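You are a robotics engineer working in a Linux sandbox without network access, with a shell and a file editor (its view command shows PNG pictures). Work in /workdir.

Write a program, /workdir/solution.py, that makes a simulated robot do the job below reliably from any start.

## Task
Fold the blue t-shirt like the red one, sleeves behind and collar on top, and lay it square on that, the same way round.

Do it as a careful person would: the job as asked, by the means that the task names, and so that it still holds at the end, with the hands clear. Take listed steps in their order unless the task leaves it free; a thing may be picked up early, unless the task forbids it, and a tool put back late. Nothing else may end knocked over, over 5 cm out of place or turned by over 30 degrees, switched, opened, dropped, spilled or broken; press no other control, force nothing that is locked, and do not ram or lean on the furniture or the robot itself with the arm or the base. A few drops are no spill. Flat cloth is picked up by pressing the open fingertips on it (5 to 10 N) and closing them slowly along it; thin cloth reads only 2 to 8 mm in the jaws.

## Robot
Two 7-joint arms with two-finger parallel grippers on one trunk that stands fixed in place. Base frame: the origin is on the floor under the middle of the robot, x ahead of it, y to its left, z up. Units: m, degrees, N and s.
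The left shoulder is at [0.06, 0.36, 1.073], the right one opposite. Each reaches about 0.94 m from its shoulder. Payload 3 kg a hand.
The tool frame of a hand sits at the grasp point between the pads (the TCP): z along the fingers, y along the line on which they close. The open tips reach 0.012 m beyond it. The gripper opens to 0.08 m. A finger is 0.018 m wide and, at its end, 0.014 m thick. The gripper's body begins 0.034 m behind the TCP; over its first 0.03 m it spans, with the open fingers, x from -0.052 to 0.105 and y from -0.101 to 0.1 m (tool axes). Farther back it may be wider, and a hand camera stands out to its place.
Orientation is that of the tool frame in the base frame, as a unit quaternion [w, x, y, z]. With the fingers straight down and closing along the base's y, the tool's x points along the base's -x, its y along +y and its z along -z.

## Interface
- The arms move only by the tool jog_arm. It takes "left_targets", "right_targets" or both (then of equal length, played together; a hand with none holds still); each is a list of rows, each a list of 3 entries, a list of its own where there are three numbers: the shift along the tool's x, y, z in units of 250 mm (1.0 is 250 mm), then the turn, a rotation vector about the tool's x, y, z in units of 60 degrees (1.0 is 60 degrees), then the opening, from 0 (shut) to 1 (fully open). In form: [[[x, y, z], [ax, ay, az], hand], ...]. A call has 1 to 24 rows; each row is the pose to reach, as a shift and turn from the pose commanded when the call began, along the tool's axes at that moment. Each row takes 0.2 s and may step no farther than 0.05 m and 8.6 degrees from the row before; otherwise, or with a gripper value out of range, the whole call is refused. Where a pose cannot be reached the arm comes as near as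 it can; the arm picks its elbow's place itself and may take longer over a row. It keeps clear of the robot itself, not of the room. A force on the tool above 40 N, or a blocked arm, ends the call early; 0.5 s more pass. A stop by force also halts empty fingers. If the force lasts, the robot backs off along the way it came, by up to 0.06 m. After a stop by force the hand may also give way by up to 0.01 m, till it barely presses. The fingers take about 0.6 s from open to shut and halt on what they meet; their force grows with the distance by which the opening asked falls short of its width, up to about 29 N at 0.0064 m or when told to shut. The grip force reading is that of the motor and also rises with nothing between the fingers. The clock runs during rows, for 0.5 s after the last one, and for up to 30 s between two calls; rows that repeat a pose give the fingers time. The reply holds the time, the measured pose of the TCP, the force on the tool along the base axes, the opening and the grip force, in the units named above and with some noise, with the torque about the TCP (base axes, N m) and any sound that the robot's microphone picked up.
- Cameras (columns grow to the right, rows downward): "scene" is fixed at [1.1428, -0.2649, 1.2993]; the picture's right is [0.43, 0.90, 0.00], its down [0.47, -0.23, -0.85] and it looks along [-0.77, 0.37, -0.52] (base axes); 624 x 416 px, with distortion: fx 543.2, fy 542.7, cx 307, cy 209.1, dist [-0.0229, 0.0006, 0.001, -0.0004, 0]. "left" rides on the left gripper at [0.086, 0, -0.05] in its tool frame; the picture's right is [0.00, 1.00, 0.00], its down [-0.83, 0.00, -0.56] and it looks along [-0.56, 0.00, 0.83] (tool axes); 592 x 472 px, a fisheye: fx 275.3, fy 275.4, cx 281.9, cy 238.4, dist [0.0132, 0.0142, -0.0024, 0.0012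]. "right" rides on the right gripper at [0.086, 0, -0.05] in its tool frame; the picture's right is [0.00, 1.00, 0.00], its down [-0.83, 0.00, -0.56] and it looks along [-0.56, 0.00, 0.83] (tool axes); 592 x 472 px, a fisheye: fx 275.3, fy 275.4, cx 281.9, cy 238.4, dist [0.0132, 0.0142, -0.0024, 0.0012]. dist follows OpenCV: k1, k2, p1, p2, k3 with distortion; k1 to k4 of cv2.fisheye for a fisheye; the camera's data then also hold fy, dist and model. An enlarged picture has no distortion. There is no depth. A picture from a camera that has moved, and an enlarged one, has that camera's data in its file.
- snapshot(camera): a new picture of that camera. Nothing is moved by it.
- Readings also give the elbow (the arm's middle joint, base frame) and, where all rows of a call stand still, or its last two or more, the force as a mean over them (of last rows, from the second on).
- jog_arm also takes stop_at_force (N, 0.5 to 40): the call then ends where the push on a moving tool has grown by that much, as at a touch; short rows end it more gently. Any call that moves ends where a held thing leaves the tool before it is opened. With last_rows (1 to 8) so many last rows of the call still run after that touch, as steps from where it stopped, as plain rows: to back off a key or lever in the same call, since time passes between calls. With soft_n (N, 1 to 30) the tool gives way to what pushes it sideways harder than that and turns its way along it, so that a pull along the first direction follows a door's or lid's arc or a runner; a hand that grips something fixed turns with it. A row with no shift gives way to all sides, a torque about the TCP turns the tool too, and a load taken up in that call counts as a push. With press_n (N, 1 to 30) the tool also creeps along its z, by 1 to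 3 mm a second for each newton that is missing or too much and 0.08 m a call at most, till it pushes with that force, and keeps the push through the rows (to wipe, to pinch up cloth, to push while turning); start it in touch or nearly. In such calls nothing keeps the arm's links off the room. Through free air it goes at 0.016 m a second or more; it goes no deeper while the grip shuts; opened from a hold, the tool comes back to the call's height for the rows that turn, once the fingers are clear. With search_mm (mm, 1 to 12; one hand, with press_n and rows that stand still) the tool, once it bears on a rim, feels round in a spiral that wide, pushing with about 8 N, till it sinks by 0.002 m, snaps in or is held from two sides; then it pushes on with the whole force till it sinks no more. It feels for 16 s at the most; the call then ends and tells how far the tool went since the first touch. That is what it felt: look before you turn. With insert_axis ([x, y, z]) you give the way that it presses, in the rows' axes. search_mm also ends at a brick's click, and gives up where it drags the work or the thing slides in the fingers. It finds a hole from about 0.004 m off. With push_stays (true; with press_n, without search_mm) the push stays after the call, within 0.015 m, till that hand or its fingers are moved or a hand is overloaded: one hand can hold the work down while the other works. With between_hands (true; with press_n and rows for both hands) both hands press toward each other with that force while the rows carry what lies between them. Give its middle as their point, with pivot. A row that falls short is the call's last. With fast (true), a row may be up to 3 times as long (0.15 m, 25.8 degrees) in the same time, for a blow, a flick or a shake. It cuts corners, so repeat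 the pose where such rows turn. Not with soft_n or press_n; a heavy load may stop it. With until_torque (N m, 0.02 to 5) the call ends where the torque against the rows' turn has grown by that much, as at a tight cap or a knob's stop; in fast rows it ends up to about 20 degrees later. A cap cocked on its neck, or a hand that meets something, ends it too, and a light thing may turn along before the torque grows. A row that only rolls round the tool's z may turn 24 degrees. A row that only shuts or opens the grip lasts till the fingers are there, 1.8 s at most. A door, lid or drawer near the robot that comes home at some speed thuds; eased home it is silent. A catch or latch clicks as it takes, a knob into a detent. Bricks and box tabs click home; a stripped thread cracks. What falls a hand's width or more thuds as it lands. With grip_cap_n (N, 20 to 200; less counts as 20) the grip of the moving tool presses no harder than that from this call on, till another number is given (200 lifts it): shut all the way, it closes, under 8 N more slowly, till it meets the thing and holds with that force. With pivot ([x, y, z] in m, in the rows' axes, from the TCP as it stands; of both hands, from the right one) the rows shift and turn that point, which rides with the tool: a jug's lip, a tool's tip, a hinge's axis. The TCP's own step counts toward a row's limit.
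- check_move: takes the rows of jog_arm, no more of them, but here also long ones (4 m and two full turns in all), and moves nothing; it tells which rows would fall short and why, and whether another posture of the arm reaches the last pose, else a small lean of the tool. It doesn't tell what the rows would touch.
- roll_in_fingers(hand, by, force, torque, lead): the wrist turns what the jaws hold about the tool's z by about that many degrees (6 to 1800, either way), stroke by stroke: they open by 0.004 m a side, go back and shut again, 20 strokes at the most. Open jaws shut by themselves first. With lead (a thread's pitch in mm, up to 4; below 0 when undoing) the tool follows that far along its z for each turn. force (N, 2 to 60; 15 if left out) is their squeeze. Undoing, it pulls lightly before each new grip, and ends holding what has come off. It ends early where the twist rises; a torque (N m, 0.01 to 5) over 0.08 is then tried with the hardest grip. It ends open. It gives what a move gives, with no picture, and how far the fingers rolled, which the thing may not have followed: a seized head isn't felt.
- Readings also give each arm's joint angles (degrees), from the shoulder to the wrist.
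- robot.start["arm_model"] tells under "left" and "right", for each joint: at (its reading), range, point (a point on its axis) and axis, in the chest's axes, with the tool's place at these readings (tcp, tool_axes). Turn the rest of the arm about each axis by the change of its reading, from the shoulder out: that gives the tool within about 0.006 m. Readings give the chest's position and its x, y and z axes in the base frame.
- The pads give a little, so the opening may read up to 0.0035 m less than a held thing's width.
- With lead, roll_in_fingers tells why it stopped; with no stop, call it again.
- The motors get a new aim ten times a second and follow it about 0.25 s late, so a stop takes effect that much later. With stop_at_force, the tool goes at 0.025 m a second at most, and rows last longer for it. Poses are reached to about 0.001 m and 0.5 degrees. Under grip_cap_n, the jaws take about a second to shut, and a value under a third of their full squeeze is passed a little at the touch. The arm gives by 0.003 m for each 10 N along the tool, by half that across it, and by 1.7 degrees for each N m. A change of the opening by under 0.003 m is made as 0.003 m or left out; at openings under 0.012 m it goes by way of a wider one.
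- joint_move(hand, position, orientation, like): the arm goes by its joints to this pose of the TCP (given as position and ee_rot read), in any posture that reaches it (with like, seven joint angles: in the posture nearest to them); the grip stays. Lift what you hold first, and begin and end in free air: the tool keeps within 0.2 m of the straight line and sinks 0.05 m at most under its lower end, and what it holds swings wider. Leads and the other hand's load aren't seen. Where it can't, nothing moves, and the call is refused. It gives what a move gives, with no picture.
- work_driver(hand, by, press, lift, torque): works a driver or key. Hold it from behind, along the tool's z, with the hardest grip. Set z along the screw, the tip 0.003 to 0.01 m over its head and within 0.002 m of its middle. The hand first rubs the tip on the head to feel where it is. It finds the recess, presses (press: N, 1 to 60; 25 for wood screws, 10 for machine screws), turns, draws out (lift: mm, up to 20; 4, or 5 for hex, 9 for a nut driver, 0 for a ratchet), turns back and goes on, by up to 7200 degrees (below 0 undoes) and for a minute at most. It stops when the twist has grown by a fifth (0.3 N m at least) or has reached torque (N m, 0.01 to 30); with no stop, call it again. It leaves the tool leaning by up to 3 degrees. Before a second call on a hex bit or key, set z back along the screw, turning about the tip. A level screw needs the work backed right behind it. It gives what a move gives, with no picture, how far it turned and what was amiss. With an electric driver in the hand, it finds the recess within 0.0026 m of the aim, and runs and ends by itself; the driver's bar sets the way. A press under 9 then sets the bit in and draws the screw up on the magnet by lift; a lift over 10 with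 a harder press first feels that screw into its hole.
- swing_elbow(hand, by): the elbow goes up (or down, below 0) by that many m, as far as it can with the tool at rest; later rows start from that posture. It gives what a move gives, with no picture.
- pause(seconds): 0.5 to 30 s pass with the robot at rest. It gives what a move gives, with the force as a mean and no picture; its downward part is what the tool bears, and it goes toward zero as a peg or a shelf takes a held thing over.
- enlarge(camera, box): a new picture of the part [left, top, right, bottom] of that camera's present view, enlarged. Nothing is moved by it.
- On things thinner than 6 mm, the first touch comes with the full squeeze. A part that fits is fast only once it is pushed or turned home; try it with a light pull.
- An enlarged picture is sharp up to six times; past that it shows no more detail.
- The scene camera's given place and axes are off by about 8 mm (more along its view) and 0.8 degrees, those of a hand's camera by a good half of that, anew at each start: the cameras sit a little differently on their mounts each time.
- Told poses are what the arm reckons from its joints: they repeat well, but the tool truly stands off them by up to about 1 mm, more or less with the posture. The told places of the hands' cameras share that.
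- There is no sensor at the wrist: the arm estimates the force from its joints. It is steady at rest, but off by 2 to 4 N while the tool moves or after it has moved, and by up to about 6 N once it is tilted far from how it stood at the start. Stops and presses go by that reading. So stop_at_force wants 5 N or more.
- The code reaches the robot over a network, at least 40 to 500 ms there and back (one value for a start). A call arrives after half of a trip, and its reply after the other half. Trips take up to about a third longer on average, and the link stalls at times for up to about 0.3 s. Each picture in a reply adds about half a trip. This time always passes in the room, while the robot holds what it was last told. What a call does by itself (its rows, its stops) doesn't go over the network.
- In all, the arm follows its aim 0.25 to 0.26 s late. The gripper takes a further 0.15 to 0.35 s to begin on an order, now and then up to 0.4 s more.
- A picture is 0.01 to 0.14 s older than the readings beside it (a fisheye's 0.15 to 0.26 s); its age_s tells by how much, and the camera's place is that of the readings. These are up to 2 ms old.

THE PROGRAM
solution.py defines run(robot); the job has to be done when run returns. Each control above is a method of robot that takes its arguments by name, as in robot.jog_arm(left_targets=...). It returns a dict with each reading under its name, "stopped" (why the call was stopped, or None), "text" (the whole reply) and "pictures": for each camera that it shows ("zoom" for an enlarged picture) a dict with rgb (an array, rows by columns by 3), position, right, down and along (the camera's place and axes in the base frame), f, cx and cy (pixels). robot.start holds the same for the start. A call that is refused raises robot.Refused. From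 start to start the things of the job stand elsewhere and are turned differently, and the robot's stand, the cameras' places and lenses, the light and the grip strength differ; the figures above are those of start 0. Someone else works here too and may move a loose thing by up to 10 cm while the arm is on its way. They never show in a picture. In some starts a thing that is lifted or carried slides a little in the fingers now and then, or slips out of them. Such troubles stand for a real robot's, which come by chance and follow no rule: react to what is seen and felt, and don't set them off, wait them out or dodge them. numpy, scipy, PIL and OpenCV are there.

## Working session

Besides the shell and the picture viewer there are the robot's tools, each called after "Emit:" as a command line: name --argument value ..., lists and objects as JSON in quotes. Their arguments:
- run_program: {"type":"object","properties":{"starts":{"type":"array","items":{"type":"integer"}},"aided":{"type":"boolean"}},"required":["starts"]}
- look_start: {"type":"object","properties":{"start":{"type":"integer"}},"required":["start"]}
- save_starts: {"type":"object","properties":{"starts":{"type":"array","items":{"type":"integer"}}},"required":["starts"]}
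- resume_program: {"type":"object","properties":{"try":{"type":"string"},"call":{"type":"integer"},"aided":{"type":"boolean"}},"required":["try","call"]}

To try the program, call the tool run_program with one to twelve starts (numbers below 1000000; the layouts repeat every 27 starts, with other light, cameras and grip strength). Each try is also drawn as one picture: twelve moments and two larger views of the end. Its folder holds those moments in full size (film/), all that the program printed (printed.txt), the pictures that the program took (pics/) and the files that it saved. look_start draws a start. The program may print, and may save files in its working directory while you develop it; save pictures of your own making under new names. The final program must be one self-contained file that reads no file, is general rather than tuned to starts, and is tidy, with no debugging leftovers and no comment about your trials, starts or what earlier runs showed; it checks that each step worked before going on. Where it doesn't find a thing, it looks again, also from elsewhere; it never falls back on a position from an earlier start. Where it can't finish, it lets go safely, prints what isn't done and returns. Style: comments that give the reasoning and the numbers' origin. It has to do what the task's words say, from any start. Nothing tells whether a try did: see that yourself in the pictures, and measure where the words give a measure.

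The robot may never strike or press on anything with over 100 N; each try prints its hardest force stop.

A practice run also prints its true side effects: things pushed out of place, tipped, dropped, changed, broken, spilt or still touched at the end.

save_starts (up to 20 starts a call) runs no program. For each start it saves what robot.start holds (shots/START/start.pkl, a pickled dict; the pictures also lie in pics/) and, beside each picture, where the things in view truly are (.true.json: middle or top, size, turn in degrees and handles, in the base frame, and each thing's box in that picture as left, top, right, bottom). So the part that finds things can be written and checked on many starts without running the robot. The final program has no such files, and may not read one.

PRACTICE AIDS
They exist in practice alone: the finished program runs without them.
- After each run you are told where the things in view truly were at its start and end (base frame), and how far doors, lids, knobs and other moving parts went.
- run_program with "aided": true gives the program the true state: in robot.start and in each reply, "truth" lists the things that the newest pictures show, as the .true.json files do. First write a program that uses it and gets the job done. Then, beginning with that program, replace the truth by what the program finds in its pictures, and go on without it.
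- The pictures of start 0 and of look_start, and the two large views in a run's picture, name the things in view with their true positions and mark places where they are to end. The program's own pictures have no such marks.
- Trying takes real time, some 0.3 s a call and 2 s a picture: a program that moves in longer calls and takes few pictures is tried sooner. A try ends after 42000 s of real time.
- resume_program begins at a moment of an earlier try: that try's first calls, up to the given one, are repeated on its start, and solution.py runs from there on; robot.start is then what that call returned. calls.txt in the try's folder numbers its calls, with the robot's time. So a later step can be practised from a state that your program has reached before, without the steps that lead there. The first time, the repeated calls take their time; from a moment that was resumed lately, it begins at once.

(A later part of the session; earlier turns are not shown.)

```bash
cd /workdir; ls; wc -l src/*.py; cat solution.py; cat hooks.py; cat wrap.py
```

```text
__pycache__
an.py
base.py
dev.py
ex.py
exp008.py
exp010.py
fitc.py
fold.py
hooks.py
kin.py
lay.py
lg.sh
lib0.py
mont.py
pics
runs
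shots
sm.sh
solution.py
src
src_018
src_019
src_020
src_023
start0
sub.py
t1.py
t10.py
t11.py
t12.py
t13.py
t14.py
t15.py
t16.py
t17.py
t18.py
t19.py
t2.py
t20.py
t21.py
t3.py
t4.py
t5.py
t6.py
t7.py
t8.py
t9.py
tmp
tv.py
v10.py
v10c.py
v11.py
v11b.py
wrap.py
  100 src/a_head.py
  477 src/b_vision.py
  149 src/c_arms.py
  231 src/d_plan.py
  511 src/e_steps.py
 1468 total
import sys
sys.path.insert(0,'/workdir')
import wrap, hooks
PLAN={110:'halve',111:'stack',112:'slip_halve',114:'slip_stack',116:'drop',117:'wrong'}
def hook(F,robot,k):
    if k in PLAN: hooks.inject(F,PLAN[k])
def run(robot): wrap.main(robot,open('/workdir/fold.py').read(),hook)
import numpy as np
def once(F,name,after):
    orig=getattr(F.Folder,name); st={'n':0}
    def g(self,*a,**k):
        r=orig(self,*a,**k); st['n']+=1
        after(self,st['n'])
        return r
    setattr(F.Folder,name,g)
def inject(F,what):
    def fail(self,n):
        if n==1: raise F.Failed('INJECTED '+what)
    if what in('spread','halve','stack'): once(F,what,fail)
    if what in('slip_halve','slip_stack'):
        def slip(self,n):
            if n==(1 if what=='slip_halve' else 2):
                h='left' if what=='slip_halve' else 'right'
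                self.arms.stay({h:[0.6]}); self.arms.pause(1); self.arms.stay({h:[0]}); self.check_hold()
        once(F,'carry_and_lay',slip)
    if what=='drop':
        def drop(self,n):
            if n==1:
                h=[h for h in F.HANDS if self.arms.grip[h]==0][0]
                raise F.Failed('INJECTED while hanging')
        once(F,'hang',drop)
    if what=='wrong':
        def setlay(self,n):
            if n==1: self.lay=(self.lay[0],False); raise F.Failed('INJECTED wrong side')
        once(F,'spread',setlay)
def push_test(F,robot,f):
    a=f.arms; pile=f.planner.pile
    print('pile',pile)
    def red():
        r=robot.snapshot(camera='scene'); print([t for t in r['truth'] if 'blue' not in t['name']])
    red()
    yaw=pile.frame.angle-90
    P=lambda y,z,lean:F.Pose(F.at(pile.frame.world((0,y)),f.level+z),yaw,lean,0,1.0)
    f.travel({'left':P(0.125,0.022,0),'right':f.rest('right')})
    a.picture('left')
    for y in (0.10,0.07):
        a.move([{'left':P(y,0.022,0)}],step=0.01,slack=0.01); print(a.reply['left_force'])
    a.picture('left'); red()
    a.move([{'left':P(0.04,0.022,0)}],step=0.012,slack=0.01); print(a.reply['left_force'])
    a.picture('left'); red()
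    a.move([{'left':P(0.06,0.022,0)}],step=0.012,slack=0.01)
    f.part_arms()
def survey_test(F,robot,k):
    import pickle
    f=F.Folder(robot); a=f.arms; pics=[]
    orig=a.picture
    def pic(c):
        p=orig(c); pics.append((c,p)); return p
    a.picture=pic
    try: f.survey()
    except F.Failed as e: print('survey failed',e); f.part_arms()
    pickle.dump((pics,a.mounts,f.level),open('pics.pkl','wb'))
    return f
def reach_test(F,f):
    a=f.arms; f.part_arms()
    for holder in F.HANDS:
        taker=F.OTHER[holder]
        hook=F.Pose(np.array([0.49,0.1*F.SIGN[holder],f.level+0.69]),-57*F.SIGN[holder],0,0,1.0)
        a.move([{holder:hook}],step=0.08,turn=18)
        for heading in (92,80,104,116,92,80,104,116):
            try: a.move([{taker:f.side_pose(hook.p-0.48*F.UP,-F.SIGN[taker]*heading,0.31)}],step=0.07,turn=16,slack=0.06,resumes=0)
            except F.Failed as e: print('heading',heading,e)
            print(taker,heading,a.reply[taker+'_joint angles'])
        f.part_arms()

def slide_test(F,f,robot):
    def red():
        r=robot.snapshot(camera='scene'); print([(t['centre'],t['yaw']) for t in r['truth'] if 'folded' in t['name']],f.planner.pile.frame)
    f.look_at_pile(); red(); f.home=f.planner.pile.frame.origin
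    f.slide_pile(-0.03,0); red(); f.return_pile(); red()
    hand,(s,e)=F.Planner(f.planner.table,f.planner.slid(-0.24)).pushing(0.24,28)
    f.travel({hand:s._replace(p=s.p+0.13*F.UP)}); print(robot.check_move(**{hand+'_targets':[[((s.p-f.arms.position(hand))@f.arms.rotation(hand)/0.25).tolist(),[0,0,0],1]]})['text'])
"""dev wrapper: logs calls and truth"""
import sys, os, time, traceback, pickle, glob, types, numpy as np
class Spy:
    def __init__(s, robot): s._r=robot; s.start=robot.start; s.Refused=robot.Refused; s.t0=time.time(); s.n=0; s.log=[]
    def __getattr__(s,name):
        f=getattr(s._r,name)
        def call(**kw):
            r=f(**kw); s.n+=1
            st=[x.name for x in traceback.extract_stack()[:-1] if x.filename=='fold'][1:]
            st='>'.join(x for x in st if x[0]!='<' and x not in('play',))
            if name=='check_move': return r
            if name=='snapshot':
                t=[t for t in r.get('truth',[]) if 'blue' in t['name']]
                fn=sorted(glob.glob('pics/*.png'))[-1]
                print(f'   {s.n} {fn} {st}',*( [t[0]['own_corners'],t[0]['neck'],t[0]['lies_open'],t[0]['top_z']] if t else []))
                s.log.append((fn,st,{k:v for k,v in r.items() if k!='pictures'}))
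                pickle.dump(s.log,open('snaps.pkl','wb'))
            else:
                n=len(kw.get('left_targets') or kw.get('right_targets') or [])
                extra=[l for l in r['text'].split('\n') if ':' not in l or 'short' in l]
                print(f"{s.n} [{time.time()-s.t0:.0f}] t={r['t']} {st} n{n}{'F' if kw.get('fast') else ''}",*[f"{h[0]}{np.round(r[h+'_position'],3).tolist()} F{r[h+'_force'][2]} w{r[h+'_width']} e{np.round(r[h+'_elbow'],2).tolist()+np.round(r[h+'_joint angles'][:2]).astype(int).tolist()}" for h in ('left','right')],('!! '+str(r['stopped'])) if r['stopped'] else '',*['!! '+e for e in extra if e.strip()])
            return r
        return call
def main(robot, source, hook=None):
    sys.stdout=open('log.txt','w',buffering=1)
    open('fold_used.py','w').write(source)
    F=types.ModuleType('fold'); sys.modules['fold']=F
    try:
        exec(compile(source,'fold','exec'),F.__dict__)
        k=int(os.getcwd().split('start')[-1].split('_')[0]); init=F.Folder.__init__
        def keep(self,r): init(self,r); F.me=self
        F.Folder.__init__=keep
        spy=Spy(robot)
        if not (hook and hook(F,spy,k)): F.run(spy)
    except Exception: print(traceback.format_exc())
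    try: pickle.dump({a:b for a,b in F.me.__dict__.items() if a not in('arms','survey_pics')},open('state.pkl','wb'))
    except Exception as e: print(e)
    sys.stdout=sys.__stdout__
```

```bash
cd /workdir; cat src/a_head.py src/c_arms.py
```

```text
"""Fold the blue t-shirt like the red one and lay it on the pile.

Cloth slides on the table, so every fold is made in the air, by gravity:
  1. spread: take a cuff, find the other cuff on the hanging shirt, pull the
     two apart and lay the shirt down with its front up;
  2. halve: lift it by the line half way between collar and hem and lay it down
     doubled, collar half on top;
  3. stack: lift it by the line that becomes one side of the parcel, so that this
     side's sleeve falls behind, and lay it on the pile with a stroke out and back
     that leaves the other side and sleeve underneath.
Every stage is measured from above before the next one is begun.
Lengths are in m, angles in degrees, in the base frame unless said otherwise.
"""
from collections import namedtuple
from contextlib import suppress
from itertools import combinations, product

import cv2
import numpy as np
from scipy.ndimage import gaussian_filter, maximum_filter
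from scipy.optimize import least_squares
from scipy.signal import find_peaks
from scipy.spatial.transform import Rotation

HANDS = ('left', 'right')
OTHER = {'left': 'right', 'right': 'left'}
SIGN = {'left': 1, 'right': -1}
SHOULDER = {h: np.array([0.06, 0.36 * SIGN[h], 1.073]) for h in HANDS}
TIP = 0.012            # the finger tips reach this far beyond the TCP
UP = np.array([0.0, 0.0, 1.0])

# The shirt, measured lying flat.
BODY = 0.315           # width
CUFF = 0.092           # length of a sleeve's open end
SPAN = 0.48            # between the sleeves' tips
DISC = 0.077           # diameter of the orange print on the centre line of the front
CREASE = 0.05          # half way from collar to hem lies this far below the print's middle
NECK = 0.104           # the collar's seam dips to this far above the print's middle
LAYER = 0.005          # one layer holds the pressing tips this far off the table


class Failed(Exception):
    """A step did not do what it should; the message says what."""


class FaceDown(Failed):
    """The shirt lies flat, but shows its back."""


class Moved(Failed):
    """The shirt is no longer where it was seen; a new look is enough."""


# ---------------------------------------------------------------- plane geometry

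def unit(angle):
    return np.array([np.cos(np.radians(angle)), np.sin(np.radians(angle))])


def bearing(v):
    return float(np.degrees(np.arctan2(v[1], v[0])))


def wrap(angle, about=0.0):
    return (angle - about + 180) % 360 - 180 + about


def at(xy, z):
    return np.array([xy[0], xy[1], z])


class Frame(namedtuple('Frame', 'origin angle')):
    """Axes on the table. On a shirt, 'ahead' is towards the collar."""

    def axes(self):
        return np.array([unit(self.angle), unit(self.angle + 90)])

    def world(self, ahead_left):
        return self.origin + np.asarray(ahead_left, float) @ self.axes()

    def local(self, xy):
        return (np.asarray(xy)[..., :2] - self.origin) @ self.axes().T

    def moved(self, ahead, left=0.0, turn=0.0):
        return Frame(self.world((ahead, left)), self.angle + turn)


class Slab(namedtuple('Slab', 'frame half top')):
    """A level rectangle: the table top or the top of the pile."""

    def outside(self, xy, corner=0.0):
        """Distance from the outline (its corners rounded by a radius), below zero within it."""
        d = np.abs(self.frame.local(xy)) - self.half + corner
        return np.linalg.norm(np.maximum(d, 0), axis=-1) + np.minimum(d.max(-1), 0) - corner

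    def past_far_side(self, xy):
        """Distance beyond the long side across from the robot, where a chair may stand against it."""
        k = self.half.argmin()
        return -np.sign(self.frame.local(np.zeros(2))[k]) * self.frame.local(xy)[..., k] - self.half[k]


# ---------------------------------------------------------------- the arms

# A hand points down, its camera looking towards 'yaw'. 'lean' swings the finger tips towards
# that heading, about the line on which the jaws close; 'roll' swings them to its left.
Pose = namedtuple('Pose', 'p yaw lean roll grip')
DOWN = np.diag([-1.0, 1.0, -1.0])
CAMERA = np.array([0.086, 0.0, -0.05])
# Finger tips and the lower corners of the gripper's body and camera, in the tool's axes.
HULL = np.array([[x, s * y, z] for s in (1, -1) for x, y, z in
                 ((0, 0.03, TIP), (-0.035, 0.1, -0.036), (0.035, 0.1, -0.036), (0.105, 0.03, -0.034))])
LONGEST, SHORTEST = 0.695, 0.30        # shoulder to wrist: the elbow's range, with a little to spare
WRIST_RANGE = 150                      # the last joint turns 166 degrees either way


def orient(yaw, lean=0.0, roll=0.0):
    angles = np.stack(np.broadcast_arrays(yaw, roll, -np.asarray(lean)), -1)
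    return Rotation.from_euler('ZXY', angles, degrees=True).as_matrix() @ DOWN


def easy_yaw(hand, p):
    """The heading at which the last joint stands in the middle of its range."""
    return bearing(p[:2] - SHOULDER[hand][:2]) - 45 * SIGN[hand]


def arm_shape(hand, p, fingers):
    """The arm's stretch, and centres of balls that cover it, for directions of the fingers."""
    last = p - 0.207 * fingers                # lengths from robot.start['arm_model']
    out = last - SHOULDER[hand]
    out = out - (out * fingers).sum(-1, keepdims=True) * fingers
    wrist = last - 0.088 * out / np.linalg.norm(out, axis=-1, keepdims=True)
    back = SHOULDER[hand] + 0.25 * UP - wrist          # the elbow is carried high
    back /= np.linalg.norm(back, axis=-1, keepdims=True)
    balls = [p - 0.08 * fingers, last, wrist, wrist + 0.12 * back, wrist + 0.26 * back,
             np.broadcast_to(SHOULDER[hand], wrist.shape)]
    return np.linalg.norm(wrist - SHOULDER[hand], axis=-1), np.stack(balls, -2)


BALL_RADII = np.array([0.057, 0.058, 0.06, 0.08, 0.07, 0.11])


def strain(hand, p, yaw, stretch):
    """Cost of a posture: nothing in comfort, 2 and more for a pose that won't be reached."""
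    twist = np.abs(wrap(yaw - easy_yaw(hand, p)))
    return (200 * np.maximum(stretch - LONGEST, 0) + 50 * np.maximum(SHORTEST - stretch, 0)
            + np.maximum(twist - WRIST_RANGE + 10, 0) / 6)


class Arms:
    """Moves in the base frame, each made as one call so that cloth is carried smoothly."""

    def __init__(self, robot):
        self.robot, self.reply = robot, robot.start
        self.grip = {h: min(1.0, self.width(h) / 0.08) for h in HANDS}
        self.mounts = {h: np.zeros(6) for h in HANDS}

    def position(self, hand):
        return np.array(self.reply[hand + '_position'])

    def rotation(self, hand):
        w, x, y, z = self.reply[hand + '_ee_rot']
        return Rotation.from_quat([x, y, z, w]).as_matrix()

    def width(self, hand):
        return self.reply[hand + '_width']

    def pose(self, hand):
        yaw, roll, pitch = Rotation.from_matrix(self.rotation(hand) @ DOWN).as_euler('ZXY', degrees=True)
        return Pose(self.position(hand), yaw, -pitch, roll, self.grip[hand])

    def picture(self, camera):
        pic = dict(self.robot.snapshot(camera=camera)['pictures'][camera])
        if camera in HANDS:
            pic['tool'] = self.position(camera), self.rotation(camera), self.width(camera)
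            return remounted(pic, self.mounts[camera])
        return pic

    def pause(self, seconds):
        self.reply = self.robot.pause(seconds=seconds)

    def raise_elbows(self, hands=HANDS):
        """Left to themselves the elbows sink inwards, into each other's way."""
        for hand in hands:
            self.reply = self.robot.swing_elbow(hand=hand, by=0.15)

    def is_wound(self, hand):
        """An elbow that has swung round behind the shoulder leaves the first joint near its stop."""
        return abs(self.reply[hand + '_joint angles'][0]) > 110

    def unwind(self, hand):
        """With the upper arm upright the first joint can be turned back while the hand stays put."""
        with suppress(self.robot.Refused):
            self.reply = self.robot.joint_move(
                hand=hand, position=self.position(hand).tolist(), orientation=list(self.reply[hand + '_ee_rot']),
                like=[0, 10, 0, *self.reply[hand + '_joint angles'][3:]])

    def play(self, rows, **options):
        """One jog_arm call; rows holds for each hand a list of (position, rotation, grip)."""
        for hand, path in rows.items():
            p0, rot0 = self.position(hand), self.rotation(hand)
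            options[hand + '_targets'] = [
                [((p - p0) @ rot0 / 0.25).tolist(),
                 (Rotation.from_matrix(rot0.T @ rot).as_rotvec(degrees=True) / 60).tolist(), float(grip)]
                for p, rot, grip in path]
            self.grip[hand] = path[-1][2]
        try:
            self.reply = self.robot.jog_arm(**options)
        except self.robot.Refused as refusal:
            raise Failed(f'a move was refused: {refusal}')

    def stay(self, grips, **options):
        """Rows that keep the pose and work the jaws: a list of openings for each hand."""
        self.play({h: [(self.position(h), self.rotation(h), g) for g in gs] for h, gs in grips.items()},
                  **options)

    def move(self, stations, step=0.045, turn=7.0, ease=False, slack=0.02, resumes=2):
        """Go through stations ({hand: Pose}; the same hands in each) at about a step a row."""
        hands = list(stations[0])
        tracks = {}
        for h in hands:
            poses = [self.pose(h)] + [s[h] for s in stations]
            # Headings are taken within the wrist's range, so that it never turns the wrong way round.
            tracks[h] = np.array([[*q.p, wrap(q.yaw, easy_yaw(h, q.p)), q.lean, q.roll, q.grip] for q in poses])
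        legs = np.max([np.linalg.norm(np.diff(t[:, k:k + 3], axis=0), axis=1) / size
                       for t in tracks.values() for k, size in ((0, step), (3, turn))], 0)
        marks = np.r_[0, np.cumsum(legs + 1e-3)]
        ramp = 6 if ease else 1
        pace = np.convolve(np.ones(min(int(np.ceil(marks[-1])), 25 - ramp)), np.ones(ramp))
        times = np.cumsum(pace) / pace.sum() * marks[-1]
        rows, fast = {}, False
        for h, track in tracks.items():
            t = np.array([np.interp(np.r_[0, times], marks, column) for column in track.T]).T
            rots = orient(t[:, 3], t[:, 4], t[:, 5])
            turns = Rotation.from_matrix(rots[:-1].transpose(0, 2, 1) @ rots[1:]).magnitude()
            fast |= np.linalg.norm(np.diff(t[:, :3], axis=0), axis=1).max() > 0.049 or turns.max() > 0.148
            grips = track[np.clip(np.searchsorted(marks, times - 1e-9), 1, len(marks) - 1), 6]
            rows[h] = list(zip(t[1:, :3], rots[1:], grips))
        self.play(rows, **({'fast': True} if fast else {}))
        misses = np.array([[np.linalg.norm(self.position(h) - p)
                            + 0.1 * Rotation.from_matrix(rot.T @ self.rotation(h)).magnitude()
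                            for p, rot, _ in rows[h]] for h in hands]).max(0)
        if misses[-1] <= slack:
            return
        if self.reply['stopped'] and 'force' in self.reply['stopped'] or not resumes:
            raise Failed(f'a move fell short by {misses[-1]:.3f} ({self.reply["stopped"] or "out of reach"})')
        # A row that falls short ends the call, even if only an elbow was in the way.
        self.raise_elbows(hands)
        done = min(np.searchsorted(marks, times[misses.argmin()] + 0.5), len(stations)) - 1
        self.move(stations[done:], step, turn, ease, slack, resumes - 1)
```

```bash
cd /workdir; cat src/d_plan.py
```

```text
# ---------------------------------------------------------------- planning

# A stroke lays held cloth down. Its rows: how far the hands are from their last place, along the way
# in which the cloth is to lie; the TCP's height; how far the finger tips are tilted that way.
# Spreading: the hem hangs beyond the table's edge and the body is drawn up over it, or else the
# hem is set down first and the rest is drawn out of it.
SPREAD_OVER_EDGE = [(-0.25, 0.40, 0), (-0.26, 0.18, 0), (-0.24, 0.14, 0), (-0.13, 0.09, 15), (0, 0.07, 25),
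                    (0, 0.047, 25)]
SPREAD_ON_TOP = [(-0.28, 0.40, 0), (-0.28, 0.24, 0), (-0.25, 0.20, 0), (-0.13, 0.10, 15), (0, 0.07, 25),
                 (0, 0.047, 25)]
# Halving: collar and hem hang 0.22 below the hands, touch down together, and the hands go back by as much.
HALVE = [(0.24, 0.29, 30), (0.235, 0.222, 30), (0.075, 0.087, 25), (0, 0.027, 25)]
# Stacking: the far sleeve touches down, the hands lay the far side out to the pile's far edge, then
# turn back over it. Going a little past that edge makes up for the cloth that the bend takes up.
STACK = [(0.038, 0.37, 0), (0.038, 0.335, 0), (0.128, 0.25, 0), (0.188, 0.19, 0), (0.158, 0.155, 10),
         (0.068, 0.075, 30), (0, 0.024, 30)]
HALF_HOLD = 0.137      # for halving, the hands are this far from the centre line: 0.02 within the seams
SIDE_HOLD = 0.094      # for stacking, this far: half the pile's width
END_HOLDS = 0.018, 0.183   # and this far from the fold: both ends of that line, which reaches 0.205
CHAIR = 0.22           # a chair's back may rise this far over the table
SKEW = 0.25            # the tips' friction lets them push the pile this far off square to its side
FEASIBLE = 3.0         # the cost above which a pose is taken to be out of reach

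LEANS, TILTS = (a.ravel() for a in np.meshgrid([-28, -21, -14, -7, 0, 5, 10, 14], np.arange(-50, 51, 5)))
WRISTS = {h: orient(0, LEANS, SIGN[h] * TILTS) for h in HANDS}


class Planner:
    """Chooses where on the table each stage is done, and the hands' poses for it."""

    def __init__(self, table, pile):
        self.table, self.pile = table, pile

    def postures(self, hand, p, yaw, lean, tilt, pinch):
        """The 25 cheapest ways for a hand to be at p: costs, poses and balls."""
        pick = np.flatnonzero(TILTS == 0) if pinch else np.arange(len(TILTS))    # both tips must press
        rots = Rotation.from_euler('z', yaw, degrees=True).as_matrix() @ WRISTS[hand][pick]
        hull = p + (HULL[np.arange(len(HULL)) % 4 > 0] if pinch else HULL) @ rots.transpose(0, 2, 1)
        ground = np.where(self.pile.outside(hull) < 0.02, self.pile.top + 0.004, self.table.top)
        lift = np.maximum(ground + 0.002 - hull[..., 2], 0).max(1)
        places = p + lift[:, None] * UP * (not pinch)
        stretch, balls = arm_shape(hand, places, rots[:, :, 2])
        low = hull[..., 2] < self.table.top + CHAIR
        cost = (np.hypot(LEANS[pick] - lean, TILTS[pick] - tilt) / 80 + lift / (0.002 if pinch else 0.06)
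                + strain(hand, p, yaw, stretch) + 200 * (low * self.table.past_far_side(hull).clip(0)).max(1))
        best = np.argsort(cost)[:25]
        poses = [Pose(places[i], yaw, LEANS[pick[i]], SIGN[hand] * TILTS[pick[i]], 0.0) for i in best]
        return cost[best], poses, balls[best]

    def pair(self, ends, z, tilt=0.0, pinch=False):
        """Cost and poses for the hands at two points (left, right), facing each other.

        So turned, their jaws close across the line between them and their cameras are outside.
        """
        yaw, span = bearing(ends[0] - ends[1]), np.linalg.norm(ends[0] - ends[1])
        lean = 10 if span < 0.2 else 0        # leaning apart gives the wrists room
        (cl, pl, bl), (cr, pr, br) = (self.postures(h, at(end, z), yaw + 90 + 90 * SIGN[h], lean, tilt, pinch)
                                      for h, end in zip(HANDS, ends))
        gaps = np.linalg.norm(bl[:, None, :, None] - br[None, :, None], axis=-1) - BALL_RADII - BALL_RADII[:, None]
        gap = gaps.min((2, 3))
        cost = cl[:, None] + cr + 50 * np.maximum(0.04 - gap, 0) + 250 * np.maximum(0.02 - gap, 0)
        i, j = np.unravel_index(cost.argmin(), cost.shape)
        return cost[i, j], {'left': pl[i], 'right': pr[j]}

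    def stroke(self, rows, ends, way, floor):
        """Worst cost and stations of a stroke that ends with the hands at two points."""
        sense = np.sign(way @ unit(bearing(ends[0] - ends[1]) - 90))
        pairs = [self.pair(ends + offset * way, floor + height, sense * tilt) for offset, height, tilt in rows]
        costs = [cost for cost, _ in pairs]
        return (max(costs) + costs[-1]) / 2, [station for _, station in pairs]

    def carry(self, start, goal, z):
        """Stations that take a held line from two points to two others, level and at its length."""
        angles = [wrap(bearing(e[0] - e[1]), 90) for e in (start, goal)]
        span = np.linalg.norm(goal[0] - goal[1])
        stations = []
        for f in np.linspace(0, 1, 3 + int(abs(angles[1] - angles[0]) / 25))[:-1]:
            half = unit(angles[0] + f * (angles[1] - angles[0])) * span / 2
            stations.append(self.pair((1 - f) * start.mean(0) + f * goal.mean(0) + [half, -half], z)[1])
        return stations

    def spreading(self, frame, span):
        over_edge = (self.table.outside(frame.world([(-0.235, 0.16), (-0.235, -0.16)])) > 0).all()
        return self.stroke(SPREAD_OVER_EDGE if over_edge else SPREAD_ON_TOP,
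                           frame.world([(0, span / 2), (0, -span / 2)]), unit(frame.angle), self.table.top)

    def halving(self, frame):
        ends = frame.world([(0.005, HALF_HOLD + 0.002), (0.005, -HALF_HOLD - 0.002)])
        return self.stroke(HALVE, ends, unit(frame.angle), self.table.top)

    def pinching(self, ends, layers=1):
        return self.pair(ends, self.table.top + TIP + layers * LAYER, pinch=True)

    def stacking(self, side, order, length=0.229):
        # Let go, the held edge comes to lie 0.017 beyond the hands.
        along = (END_HOLDS + np.array([-0.0015, 0.0015]) - length / 2 + 0.007)[::order]
        ends = self.pile.frame.world([(a, side * (SIDE_HOLD - 0.017)) for a in along])
        return self.stroke(STACK, ends, -side * unit(self.pile.frame.angle + 90), self.pile.top)

    def stacking_costs(self):
        """For each choice of the held side (+1: the shirt's left in its frame) and of the hands' order."""
        return {(side, order): self.stacking(side, order)[0] for side in (1, -1) for order in (1, -1)}

    def slid(self, shift):
        return self.pile._replace(frame=self.pile.frame.moved(*shift))

    def pile_shift(self):
        """How far (ahead, left) the pile has to be slid for both hands to reach it; mostly not at all."""
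        def cost(shift):
            pile = self.slid(shift)
            return (min(Planner(self.table, pile).stacking_costs().values()) + 2 * abs(shift[1])
                    + 100 * max(self.table.outside(pile.frame.origin) + pile.half[0], 0))
        if min(self.stacking_costs().values()) < FEASIBLE:
            return np.zeros(2)
        nearer = SKEW * np.sign(self.pile.frame.local(np.zeros(2))[0])
        return min((np.array([nearer * abs(left), left]) for left in 0.02 * np.arange(-15, 16)), key=cost)

    def pushing(self, shift, slant):
        """Hand and poses (clear of the pile, then at the end) to slide it with the open fingers on its side.

        The tips stand either side of the line through the pile's middle, so it can't turn, and 5 mm over
        the table, to take its lowest shirt along. A slant keeps the gripper's body off a shirt on top.
        """
        way, frame = np.sign(shift[1]), self.pile.frame
        touch = -shift / abs(shift[1]) * (self.pile.half[1] + TIP)
        places = [at(frame.world(touch + s), self.table.top + TIP + 0.005) for s in ((0, -0.025 * way), shift)]
        ways = []
        for hand, flip in product(HANDS, (-1,) if slant else (1, -1)):     # the camera must not dip
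            yaw, lean = frame.angle + 90 * way * flip, slant * flip
            cost = max(strain(hand, p, yaw, arm_shape(hand, p, orient(yaw, lean)[:, 2])[0])
                       + abs(wrap(yaw - easy_yaw(hand, p))) / 300 for p in places)
            ways.append((cost, hand, [Pose(p, yaw, lean, 0, 1.0) for p in places]))
        return min(ways, key=lambda way: way[0])[1:]

    def side_hold(self, frame, stacking_costs):
        """The cheapest way to take the doubled shirt and stack it: cost, side, order, the two points."""
        ways = []
        for (side, order), cost in stacking_costs.items():
            if cost < min(stacking_costs.values()) + 1.5:
                ends = frame.world([(a, side * SIDE_HOLD) for a in END_HOLDS[::order]])
                ways.append((cost + self.pinching(ends, 2)[0], side, order, ends))
        return min(ways, key=lambda way: way[0])

    def search(self, rough, exact):
        """The best frame on the table: all are weighed roughly, the most promising exactly."""
        grid = [np.arange(-h, h, 0.015) for h in self.table.half]
        origins = self.table.frame.world(np.stack(np.meshgrid(*grid), -1).reshape(-1, 2))
        angles = [a for a in wrap(self.table.frame.angle + np.arange(0, 360, 7.5)) if abs(a) < 95]
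        costs = np.array([rough(lambda points, a=a: origins[:, None] + Frame(0, a).world(points)) for a in angles])
        lying, reaching = costs[:, 0], costs[:, 1]
        found = []
        for n in np.argsort(lying + reaching, axis=None)[:400]:
            i, j = np.unravel_index(n, lying.shape)
            frame = Frame(origins[j], angles[i])
            found.append((lying[i, j] + exact(frame), frame))
        return min(found, key=lambda f: f[0])

    def hindrance(self, points, off_table, on_pile, shift=np.zeros(2)):
        """Cost of cloth at these points, by the metre that it lies off the table or in the pile's way."""
        room = np.min([self.slid(f * shift).outside(points) for f in ((0, 0.5, 1) if shift.any() else (0,))], 0)
        return (off_table * np.maximum(self.table.outside(points, corner=0.08) + 0.015, 0).max(1)
                + on_pile * np.maximum(0.02 - room, 0).max(1))

    def far_off(self, ends, easy):
        """Rough cost of the hands' (left, right) distance from their shoulders."""
        reach = np.linalg.norm(ends - [SHOULDER[h][:2] for h in HANDS], axis=-1)
        return (8 * np.maximum(reach - easy, 0) + 8 * np.maximum(0.38 - reach, 0)).sum(1)

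    def in_the_room(self, points):
        """Cost of hands that leave the table, except towards the robot: other furniture may be there."""
        out = self.table.outside(points)
        away = self.table.outside(1.1 * points) > out
        return (30 * np.maximum(out - 0.02, 0) * away + 30 * np.maximum(0.27 - points[..., 0], 0)).max(1)

    def place_to_spread(self):
        """Where the line between the sleeves' tips is to come down."""
        def rough(world):
            over = self.table.outside(world([(-0.235, 0.16), (-0.235, -0.16)]))
            lying = (self.hindrance(world(patch(-0.15, 0, 0.16)), 60, 60)
                     + self.hindrance(world(patch(-0.06, 0.01, 0.235)), 5, 10)
                     + self.hindrance(world(patch(-0.3, -0.15, 0.16)), 0, 10)
                     + 0.5 * (over.min(1) < 0) + 3 * np.ptp(np.maximum(over, -0.08), axis=1)
                     + 10 * np.maximum(over.max(1) - 0.05, 0)
                     + self.in_the_room(world(patch(-0.27, 0, 0.22))))
            return lying, (self.far_off(world([(0, 0.22), (0, -0.22)]), 0.8)
                           + self.far_off(world([(-0.27, 0.22), (-0.27, -0.22)]), 0.8)
                           + 2 * self.far_off(world([(-0.1, HALF_HOLD), (-0.1, -HALF_HOLD)]), 0.76))

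        def exact(frame):
            # The shirt comes to rest within about 0.02 of its place, and must be in reach there.
            return self.spreading(frame, 0.445)[0] + max(
                self.pinching(frame.world([(-0.09, s + HALF_HOLD), (-0.09, s - HALF_HOLD)]))[0]
                for s in (0.012, -0.012))
        return self.search(rough, exact)

    def place_to_halve(self):
        """Where the middle of the fold is to come down."""
        shift = self.pile_shift()
        stacking_costs = Planner(self.table, self.slid(shift)).stacking_costs()

        def rough(world):
            # What lies between the lines to lift it by must be flat; sides and sleeves matter less.
            lying = (self.hindrance(world(patch(0, 0.23, 0.11)), 60, 60, shift)
                     + self.hindrance(world(patch(0, 0.22, 0.16)), 10, 25, shift)
                     + self.hindrance(world(patch(0.04, 0.25, 0.2)), 3, 10, shift))
            holds = [self.far_off(world([(a, side * SIDE_HOLD) for a in END_HOLDS[::order]]), 0.73) + cost
                     for (side, order), cost in stacking_costs.items()]
            return lying, self.far_off(world([(0.24, HALF_HOLD), (0.24, -HALF_HOLD)]), 0.8) + np.min(holds, 0)

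        def exact(frame):
            return (self.halving(frame)[0] + self.side_hold(frame.moved(0.01), stacking_costs)[0]
                    + abs(wrap(frame.angle - self.pile.frame.angle)) / 300)
        return self.search(rough, exact)


def bare_spot(table, things, hands=HANDS):
    """A place on the table, in easy reach, well clear of its edges and of the things."""
    grid = np.stack(np.meshgrid(*[np.arange(-h, h, 0.02) for h in table.half]), -1).reshape(-1, 2)
    xy = table.frame.world(grid)
    room = np.min([-table.outside(xy, 0.08), -table.past_far_side(xy) - 0.1]
                  + [np.linalg.norm(xy - t, axis=1) - 0.13 for t in things], 0)
    reach = np.min([np.linalg.norm(xy - SHOULDER[h][:2], axis=1) for h in hands], 0)
    return xy[np.argmax(np.minimum(room, 0.15) - np.maximum(np.abs(reach - 0.55) - 0.17, 0) - 0.01 * reach)]


def patch(back, front, half_width):
    """Points on the outline of a stretch of the shirt, no more than 0.06 apart."""
    return [(a, y) for a in np.linspace(back, front, 5) for y in np.linspace(-half_width, half_width, 9)
            if a in (back, front) or abs(y) == half_width]
```

```bash
cd /workdir; sed -n 1,260p src/e_steps.py
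```

```text
# ---------------------------------------------------------------- the job

HELD = 0.001           # empty jaws read 0, a single layer about 0.002
TWO_PARTS = 0.0042     # one sleeve or corner reads 0.0022 to 0.0038, two parts of the shirt 0.0044 and more
FULL_DROP = 0.465      # held by a sleeve or a corner of the hem, the shirt hangs longer than this
ATTEMPTS = 3
PRESS = 8              # N on the finger tips while they gather cloth


def shifted(station, offset=0.0, grip=None):
    return {h: q._replace(p=q.p + offset, grip=q.grip if grip is None else grip) for h, q in station.items()}


class Folder:
    def __init__(self, robot):
        self.arms = Arms(robot)
        self.level = None          # the table's height as far as it is known
        self.planner = None
        self.places = None         # where to spread and where to halve
        self.shirt = None          # where the shirt was last seen or put
        self.lay = None            # (frame, front up?) of its last lay, to tell its sleeves apart
        self.pinched = []          # spots on the shirt where a spreading was begun
        self.alarmed = False       # whether the last look before a pinch found the shirt moved
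        self.home = None           # where the pile belongs, while it is slid aside

    # ------------------------------------------------------------ free moves and looks

    def rest(self, hand):
        """A place beside the work, near the hand's own shoulder."""
        return Pose(at(SHOULDER[hand][:2] + 0.37 * unit(35 * SIGN[hand]), self.level + 0.36), 0, 0, 0, 1.0)

    def reach_out(self, hand):
        """From rest, bring the elbow over the shoulder to the front, with the arm unwound."""
        arms = self.arms
        arms.raise_elbows([hand])
        arms.move([{hand: Pose(np.array([0.6, 0.42 * SIGN[hand], self.level + 0.33]), 0, 0, 0, 1.0)}],
                  step=0.08, turn=18, slack=np.inf)
        if arms.is_wound(hand):
            arms.raise_elbows([hand])
            arms.unwind(hand)

    def travel(self, goal):
        """Empty hands go to their poses by way of a height that clears all that lies on the table."""
        arms, clear = self.arms, self.level + CHAIR
        low = [h for h, q in goal.items() if q.p[2] < clear]
        for attempt in range(2):
            rise, near = {}, {}
            for h, q in goal.items():
                now = arms.pose(h)
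                rise[h] = now._replace(p=at(now.p, max(now.p[2], clear)))
                # Two hands finish turning while they are still well apart.
                apart = 0.05 * at(unit(bearing(q.p - goal[OTHER[h]].p)), 0) if len(goal) == 2 else 0
                near[h] = q._replace(p=at(q.p, clear) + apart) if h in low else q
            try:
                arms.move([rise, near], step=0.08, turn=18, resumes=1)
                if attempt == 0 and any(arms.is_wound(h) for h in low):
                    raise Failed('an arm is wound up')
                if low:
                    arms.move([goal], step=0.02, resumes=1)    # slowly enough for a harmless force stop
                return
            except Failed:
                if attempt == 1:
                    raise
                self.part_arms()
                for hand in low:
                    self.reach_out(hand)

    def part_arms(self):
        """Take both arms back to their sides, elbows up."""
        for hand in sorted(HANDS, key=lambda h: -self.arms.position(h)[2]):
            now = self.arms.pose(hand)
            self.arms.move([{hand: now._replace(p=at(now.p, max(now.p[2], self.level + CHAIR)))},
                            {hand: self.rest(hand)}], step=0.08, turn=18, slack=np.inf)
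            self.arms.raise_elbows([hand])

    def viewpoint(self, hand, xy, height):
        """Cost and pose for a hand's camera to be over a spot, or as nearly as the arm allows."""
        ways = []
        now, inward = self.arms.pose(hand), SHOULDER[hand][:2] - xy
        for yaw in bearing(-inward) + np.arange(0, 360, 45):
            for back in np.arange(0, 0.3, 0.03):
                # Leaning back by 18 degrees, the camera sees as far before the fingers as behind itself.
                eye = at(xy + back * unit(bearing(inward)), self.level + height)
                lean = np.clip(-18 + np.degrees(np.arctan2((xy - eye[:2]) @ unit(yaw), height)), -35, 15)
                rot = orient(yaw, lean)
                p = eye - rot @ CAMERA
                cost = strain(hand, p, yaw, arm_shape(hand, p, rot[:, 2])[0] + 0.01) + back / 0.1
                ways.append((cost + abs(wrap(yaw - now.yaw)) / 300 + abs(wrap(yaw - bearing(-inward))) / 300,
                             Pose(p, yaw, lean, 0, 1.0)))
        return min(ways, key=lambda way: way[0])

    def look(self, xy, height=0.42):
        """A picture from above a spot, by the hand that gets there best; the other stands aside."""
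        views = {h: self.viewpoint(h, xy, height) for h in HANDS}
        hand = min(HANDS, key=lambda h: views[h][0] + np.linalg.norm(xy - SHOULDER[h][:2]))
        self.travel({hand: views[hand][1], OTHER[hand]: self.rest(OTHER[hand])})
        self.arms.pause(0.5)                  # pictures are a quarter of a second old
        return self.arms.picture(hand)

    def search(self, colour, name, near=None):
        """Find a thing by its colour: from where the hands are, then from higher up on either side."""
        arms = self.arms
        heights = np.arange(0.6, 0.92, 0.01) if self.level is None else self.level + np.arange(-0.03, 0.09, 0.01)
        for side in (None, 0.0, -0.3, 0.3):
            if side is not None:
                high = {h: Pose(np.array([0.45, side + 0.22 * SIGN[h], 1.25]), 0, -15, 0, 1.0) for h in HANDS}
                arms.move([high], step=0.08, turn=18, slack=np.inf)
            place = locate([arms.picture(c) for c in ('scene',) + HANDS], colour, heights, near)
            if place is not None:
                return place
        raise Failed(f'the {name} shirt was not found')

    def press(self, hands, force, gap):
        """Let the finger tips creep down over a gap, about 3 mm a row, till they bear on something.

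        The force reads up to 4 N wrong, so what it reads in the air is taken as zero.
        Returns the push to ask for.
        """
        arms = self.arms
        zero = {h: np.clip(arms.reply[h + '_force'][2], -3, 4) for h in hands}
        push = float(force + np.mean(list(zero.values())))
        for call in range(12):
            before = {h: arms.position(h)[2] for h in hands}
            arms.stay({h: [arms.grip[h]] * (4 if call else 2 + int(gap / 0.003)) for h in hands}, press_n=push)
            if all(arms.reply[h + '_force'][2] > (zero[h] + push) / 2 and before[h] - arms.position(h)[2] < 0.003
                   for h in hands):
                return push
        raise Failed('the fingers met nothing')

    def feel(self, spot, height):
        """The true height of a surface whose height is known to about 0.02."""
        hand = min(HANDS, key=lambda h: np.linalg.norm(spot - SHOULDER[h][:2]))
        over = Pose(at(spot, height + TIP + 0.03), bearing(spot - SHOULDER[hand][:2]), 0, 0, 0.5)
        self.travel({hand: over, OTHER[hand]: self.rest(OTHER[hand])})
        self.press([hand], 6, 0.03)
        return self.arms.position(hand)[2] - TIP

    def calibrate(self, spot):
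        """Pinching a cuff wants 3 mm: find the cameras' mounting errors, turning both hands every way."""
        arms, pics = self.arms, {h: [] for h in HANDS}
        middle = np.array([0.5, np.clip(spot[1], -0.15, 0.15), self.level + 0.22])
        for yaw, lean, ahead in ((-60, -5, 0), (-60, -50, -0.06), (0, -20, 0.1), (60, -50, -0.06), (60, -5, 0)):
            arms.move([{h: Pose(middle + (ahead, 0.22 * SIGN[h], 0), yaw - 20 * SIGN[h], lean, 0, 1.0)
                        for h in HANDS}], step=0.08, turn=18, slack=np.inf)
            arms.pause(0.5)
            for hand in HANDS:
                pics[hand].append(arms.picture(hand))
        arms.mounts = {h: mount_error(pics[h]) for h in HANDS}
        print('mounts', [(m[:3] * 1000).round(1).tolist() + np.degrees(m[3:]).round(2).tolist() for m in arms.mounts.values()])

    def survey(self):
        """Find shirt, table and pile, feel their heights and share out the table."""
        arms = self.arms
        heap = self.search(is_blue, 'blue')
        self.level, self.shirt = heap[2] - 0.012, heap[:2]     # a heap's outline is about so high
        red = self.search(is_red, 'red', heap)
        things = np.array([heap[:2], red[:2]])
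        self.calibrate(things.mean(0))
        apart = 0.2 * unit(wrap(2 * bearing(red - heap), 180) / 2)
        self.travel({h: self.viewpoint(h, things.mean(0) + SIGN[h] * apart, 0.52)[1] for h in HANDS})
        pics = [arms.picture(h) for h in HANDS]
        self.level = self.feel(bare_spot(find_table(pics, self.level, things), things), self.level)
        table = find_table(pics, self.level, things)

        pile = find_pile(self.look(red[:2], 0.36), red, red[2] + 0.015)
        self.planner = Planner(table, pile._replace(top=self.feel(pile.frame.origin, pile.top)))
        self.share_table()

    def share_table(self):
        self.places = self.planner.place_to_spread()[1], self.planner.place_to_halve()[1]

    def look_at_pile(self):
        """Someone may have moved the pile: measure it again, and if so share out the table anew."""
        before = self.planner.pile
        pic = self.look(before.frame.origin, 0.36)
        pile = track_pile([pic], before)
        if pile is not before:
            pic = self.look(pile.frame.origin, 0.36)
        with suppress(Failed):                # the blue shirt may cover a part of it
            pile = find_pile(pic, pile.frame.origin, pile.top)
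        self.planner.pile = pile
        if np.linalg.norm(pile.frame.origin - before.frame.origin) > 0.025:
            self.share_table()

    def slide_pile(self, shift, slant):
        """Push the pile by (ahead, left); it slides as a whole, with about 1 N."""
        arms, planner = self.arms, self.planner
        hand, (start, end) = planner.pushing(shift, slant)
        self.travel({hand: start, OTHER[hand]: self.rest(OTHER[hand])})
        arms.move([{hand: end}], step=0.015, slack=np.inf)
        now, way = arms.pose(hand), at(unit(bearing(end.p - start.p)), 0)
        planner.pile = planner.slid(shift * max(1 - (end.p - now.p) @ way / np.linalg.norm(shift), 0))
        arms.move([{hand: now._replace(p=now.p - 0.025 * way)}], slack=np.inf)

    def return_pile(self):
        """Put the pile back where it stood, if it was slid aside."""
        if self.home is None:
            return
        for _ in range(3):
            self.look_at_pile()
            ahead, left = self.planner.pile.frame.local(self.home)
            if abs(left) < 0.015:
                self.home = None
                return self.share_table()
            most = 1.3 * SKEW * abs(left)
            self.slide_pile(np.array([np.clip(ahead, -most, most), left]), 38)
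        raise Failed('the pile did not go back to its place')

    # ------------------------------------------------------------ taking and leaving cloth

    def take(self, station, opening, outline=None, radius=0.2, least=HELD):
        """Pinch up lying cloth with one hand or both; 'least' is the width of a good hold.

        From just above, the cameras make sure that the shirt still has its outline.
        """
        arms, hands = self.arms, list(station)
        hover = shifted(station, 0.08 * UP, opening)
        self.travel(hover if len(hands) == 2 else {**hover, OTHER[hands[0]]: self.rest(OTHER[hands[0]])})
        arms.raise_elbows(hands)
        # Folds that stand tall seem to move with the viewpoint, so a second alarm in a row isn't believed.
        self.alarmed = outline is not None and not self.alarmed and not all(
            lies_as_before(arms.picture(h), outline, self.level + LAYER, station[h].p[:2], radius) for h in hands)
        if self.alarmed:
            raise Moved('the shirt has been moved')
        for attempt in range(3):
            arms.move([shifted({h: station[h] for h in hands}, 0.007 * UP, opening)], step=0.03, slack=0.008)
            push = self.press(hands, PRESS + attempt, 0.007)
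            arms.stay({h: [opening / 2, 0] for h in hands}, press_n=push)
            hands = [h for h in hands if arms.width(h) < (least if attempt < 2 else HELD)]
            if not hands:
                return
            arms.stay({h: [opening] for h in hands})
            arms.move([shifted({h: station[h] for h in hands}, 0.025 * UP, opening)])
        raise Failed('the fingers got no cloth')

    def check_hold(self, hands=HANDS):
        for hand in hands:
            if self.arms.width(hand) < HELD:
                raise Failed(f'the {hand} hand has lost the shirt')

    def release(self, opening):
        """Open, draw the fingers straight back out of the cloth, and rise."""
        arms = self.arms
        arms.stay({h: [opening] for h in HANDS})
        out = {h: arms.pose(h)._replace(p=arms.position(h) - 0.05 * arms.rotation(h)[:, 2]) for h in HANDS}
        up = {h: q._replace(p=q.p + at(0.02 * unit(bearing(q.p - out[OTHER[h]].p)), 0.07)) for h, q in out.items()}
        arms.move([out, up], slack=np.inf)

    def carry_and_lay(self, stations):
        """Take the line that the hands hold up and over to a stroke's first station."""
        arms = self.arms
        ends, goal = (np.array([s[h].p[:2] for h in HANDS]) for s in ({h: arms.pose(h) for h in HANDS}, stations[0]))
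        height = stations[0]['left'].p[2]
        lift = self.planner.pair(ends, self.level + 0.12)[1]
        arms.move([lift, *self.planner.carry(ends, goal, height + 0.01), stations[0]], ease=True)
        self.check_hold()

    def put_down(self):
        """After a mishap: set down whatever is held on a free part of the table, and clear the hands."""
```

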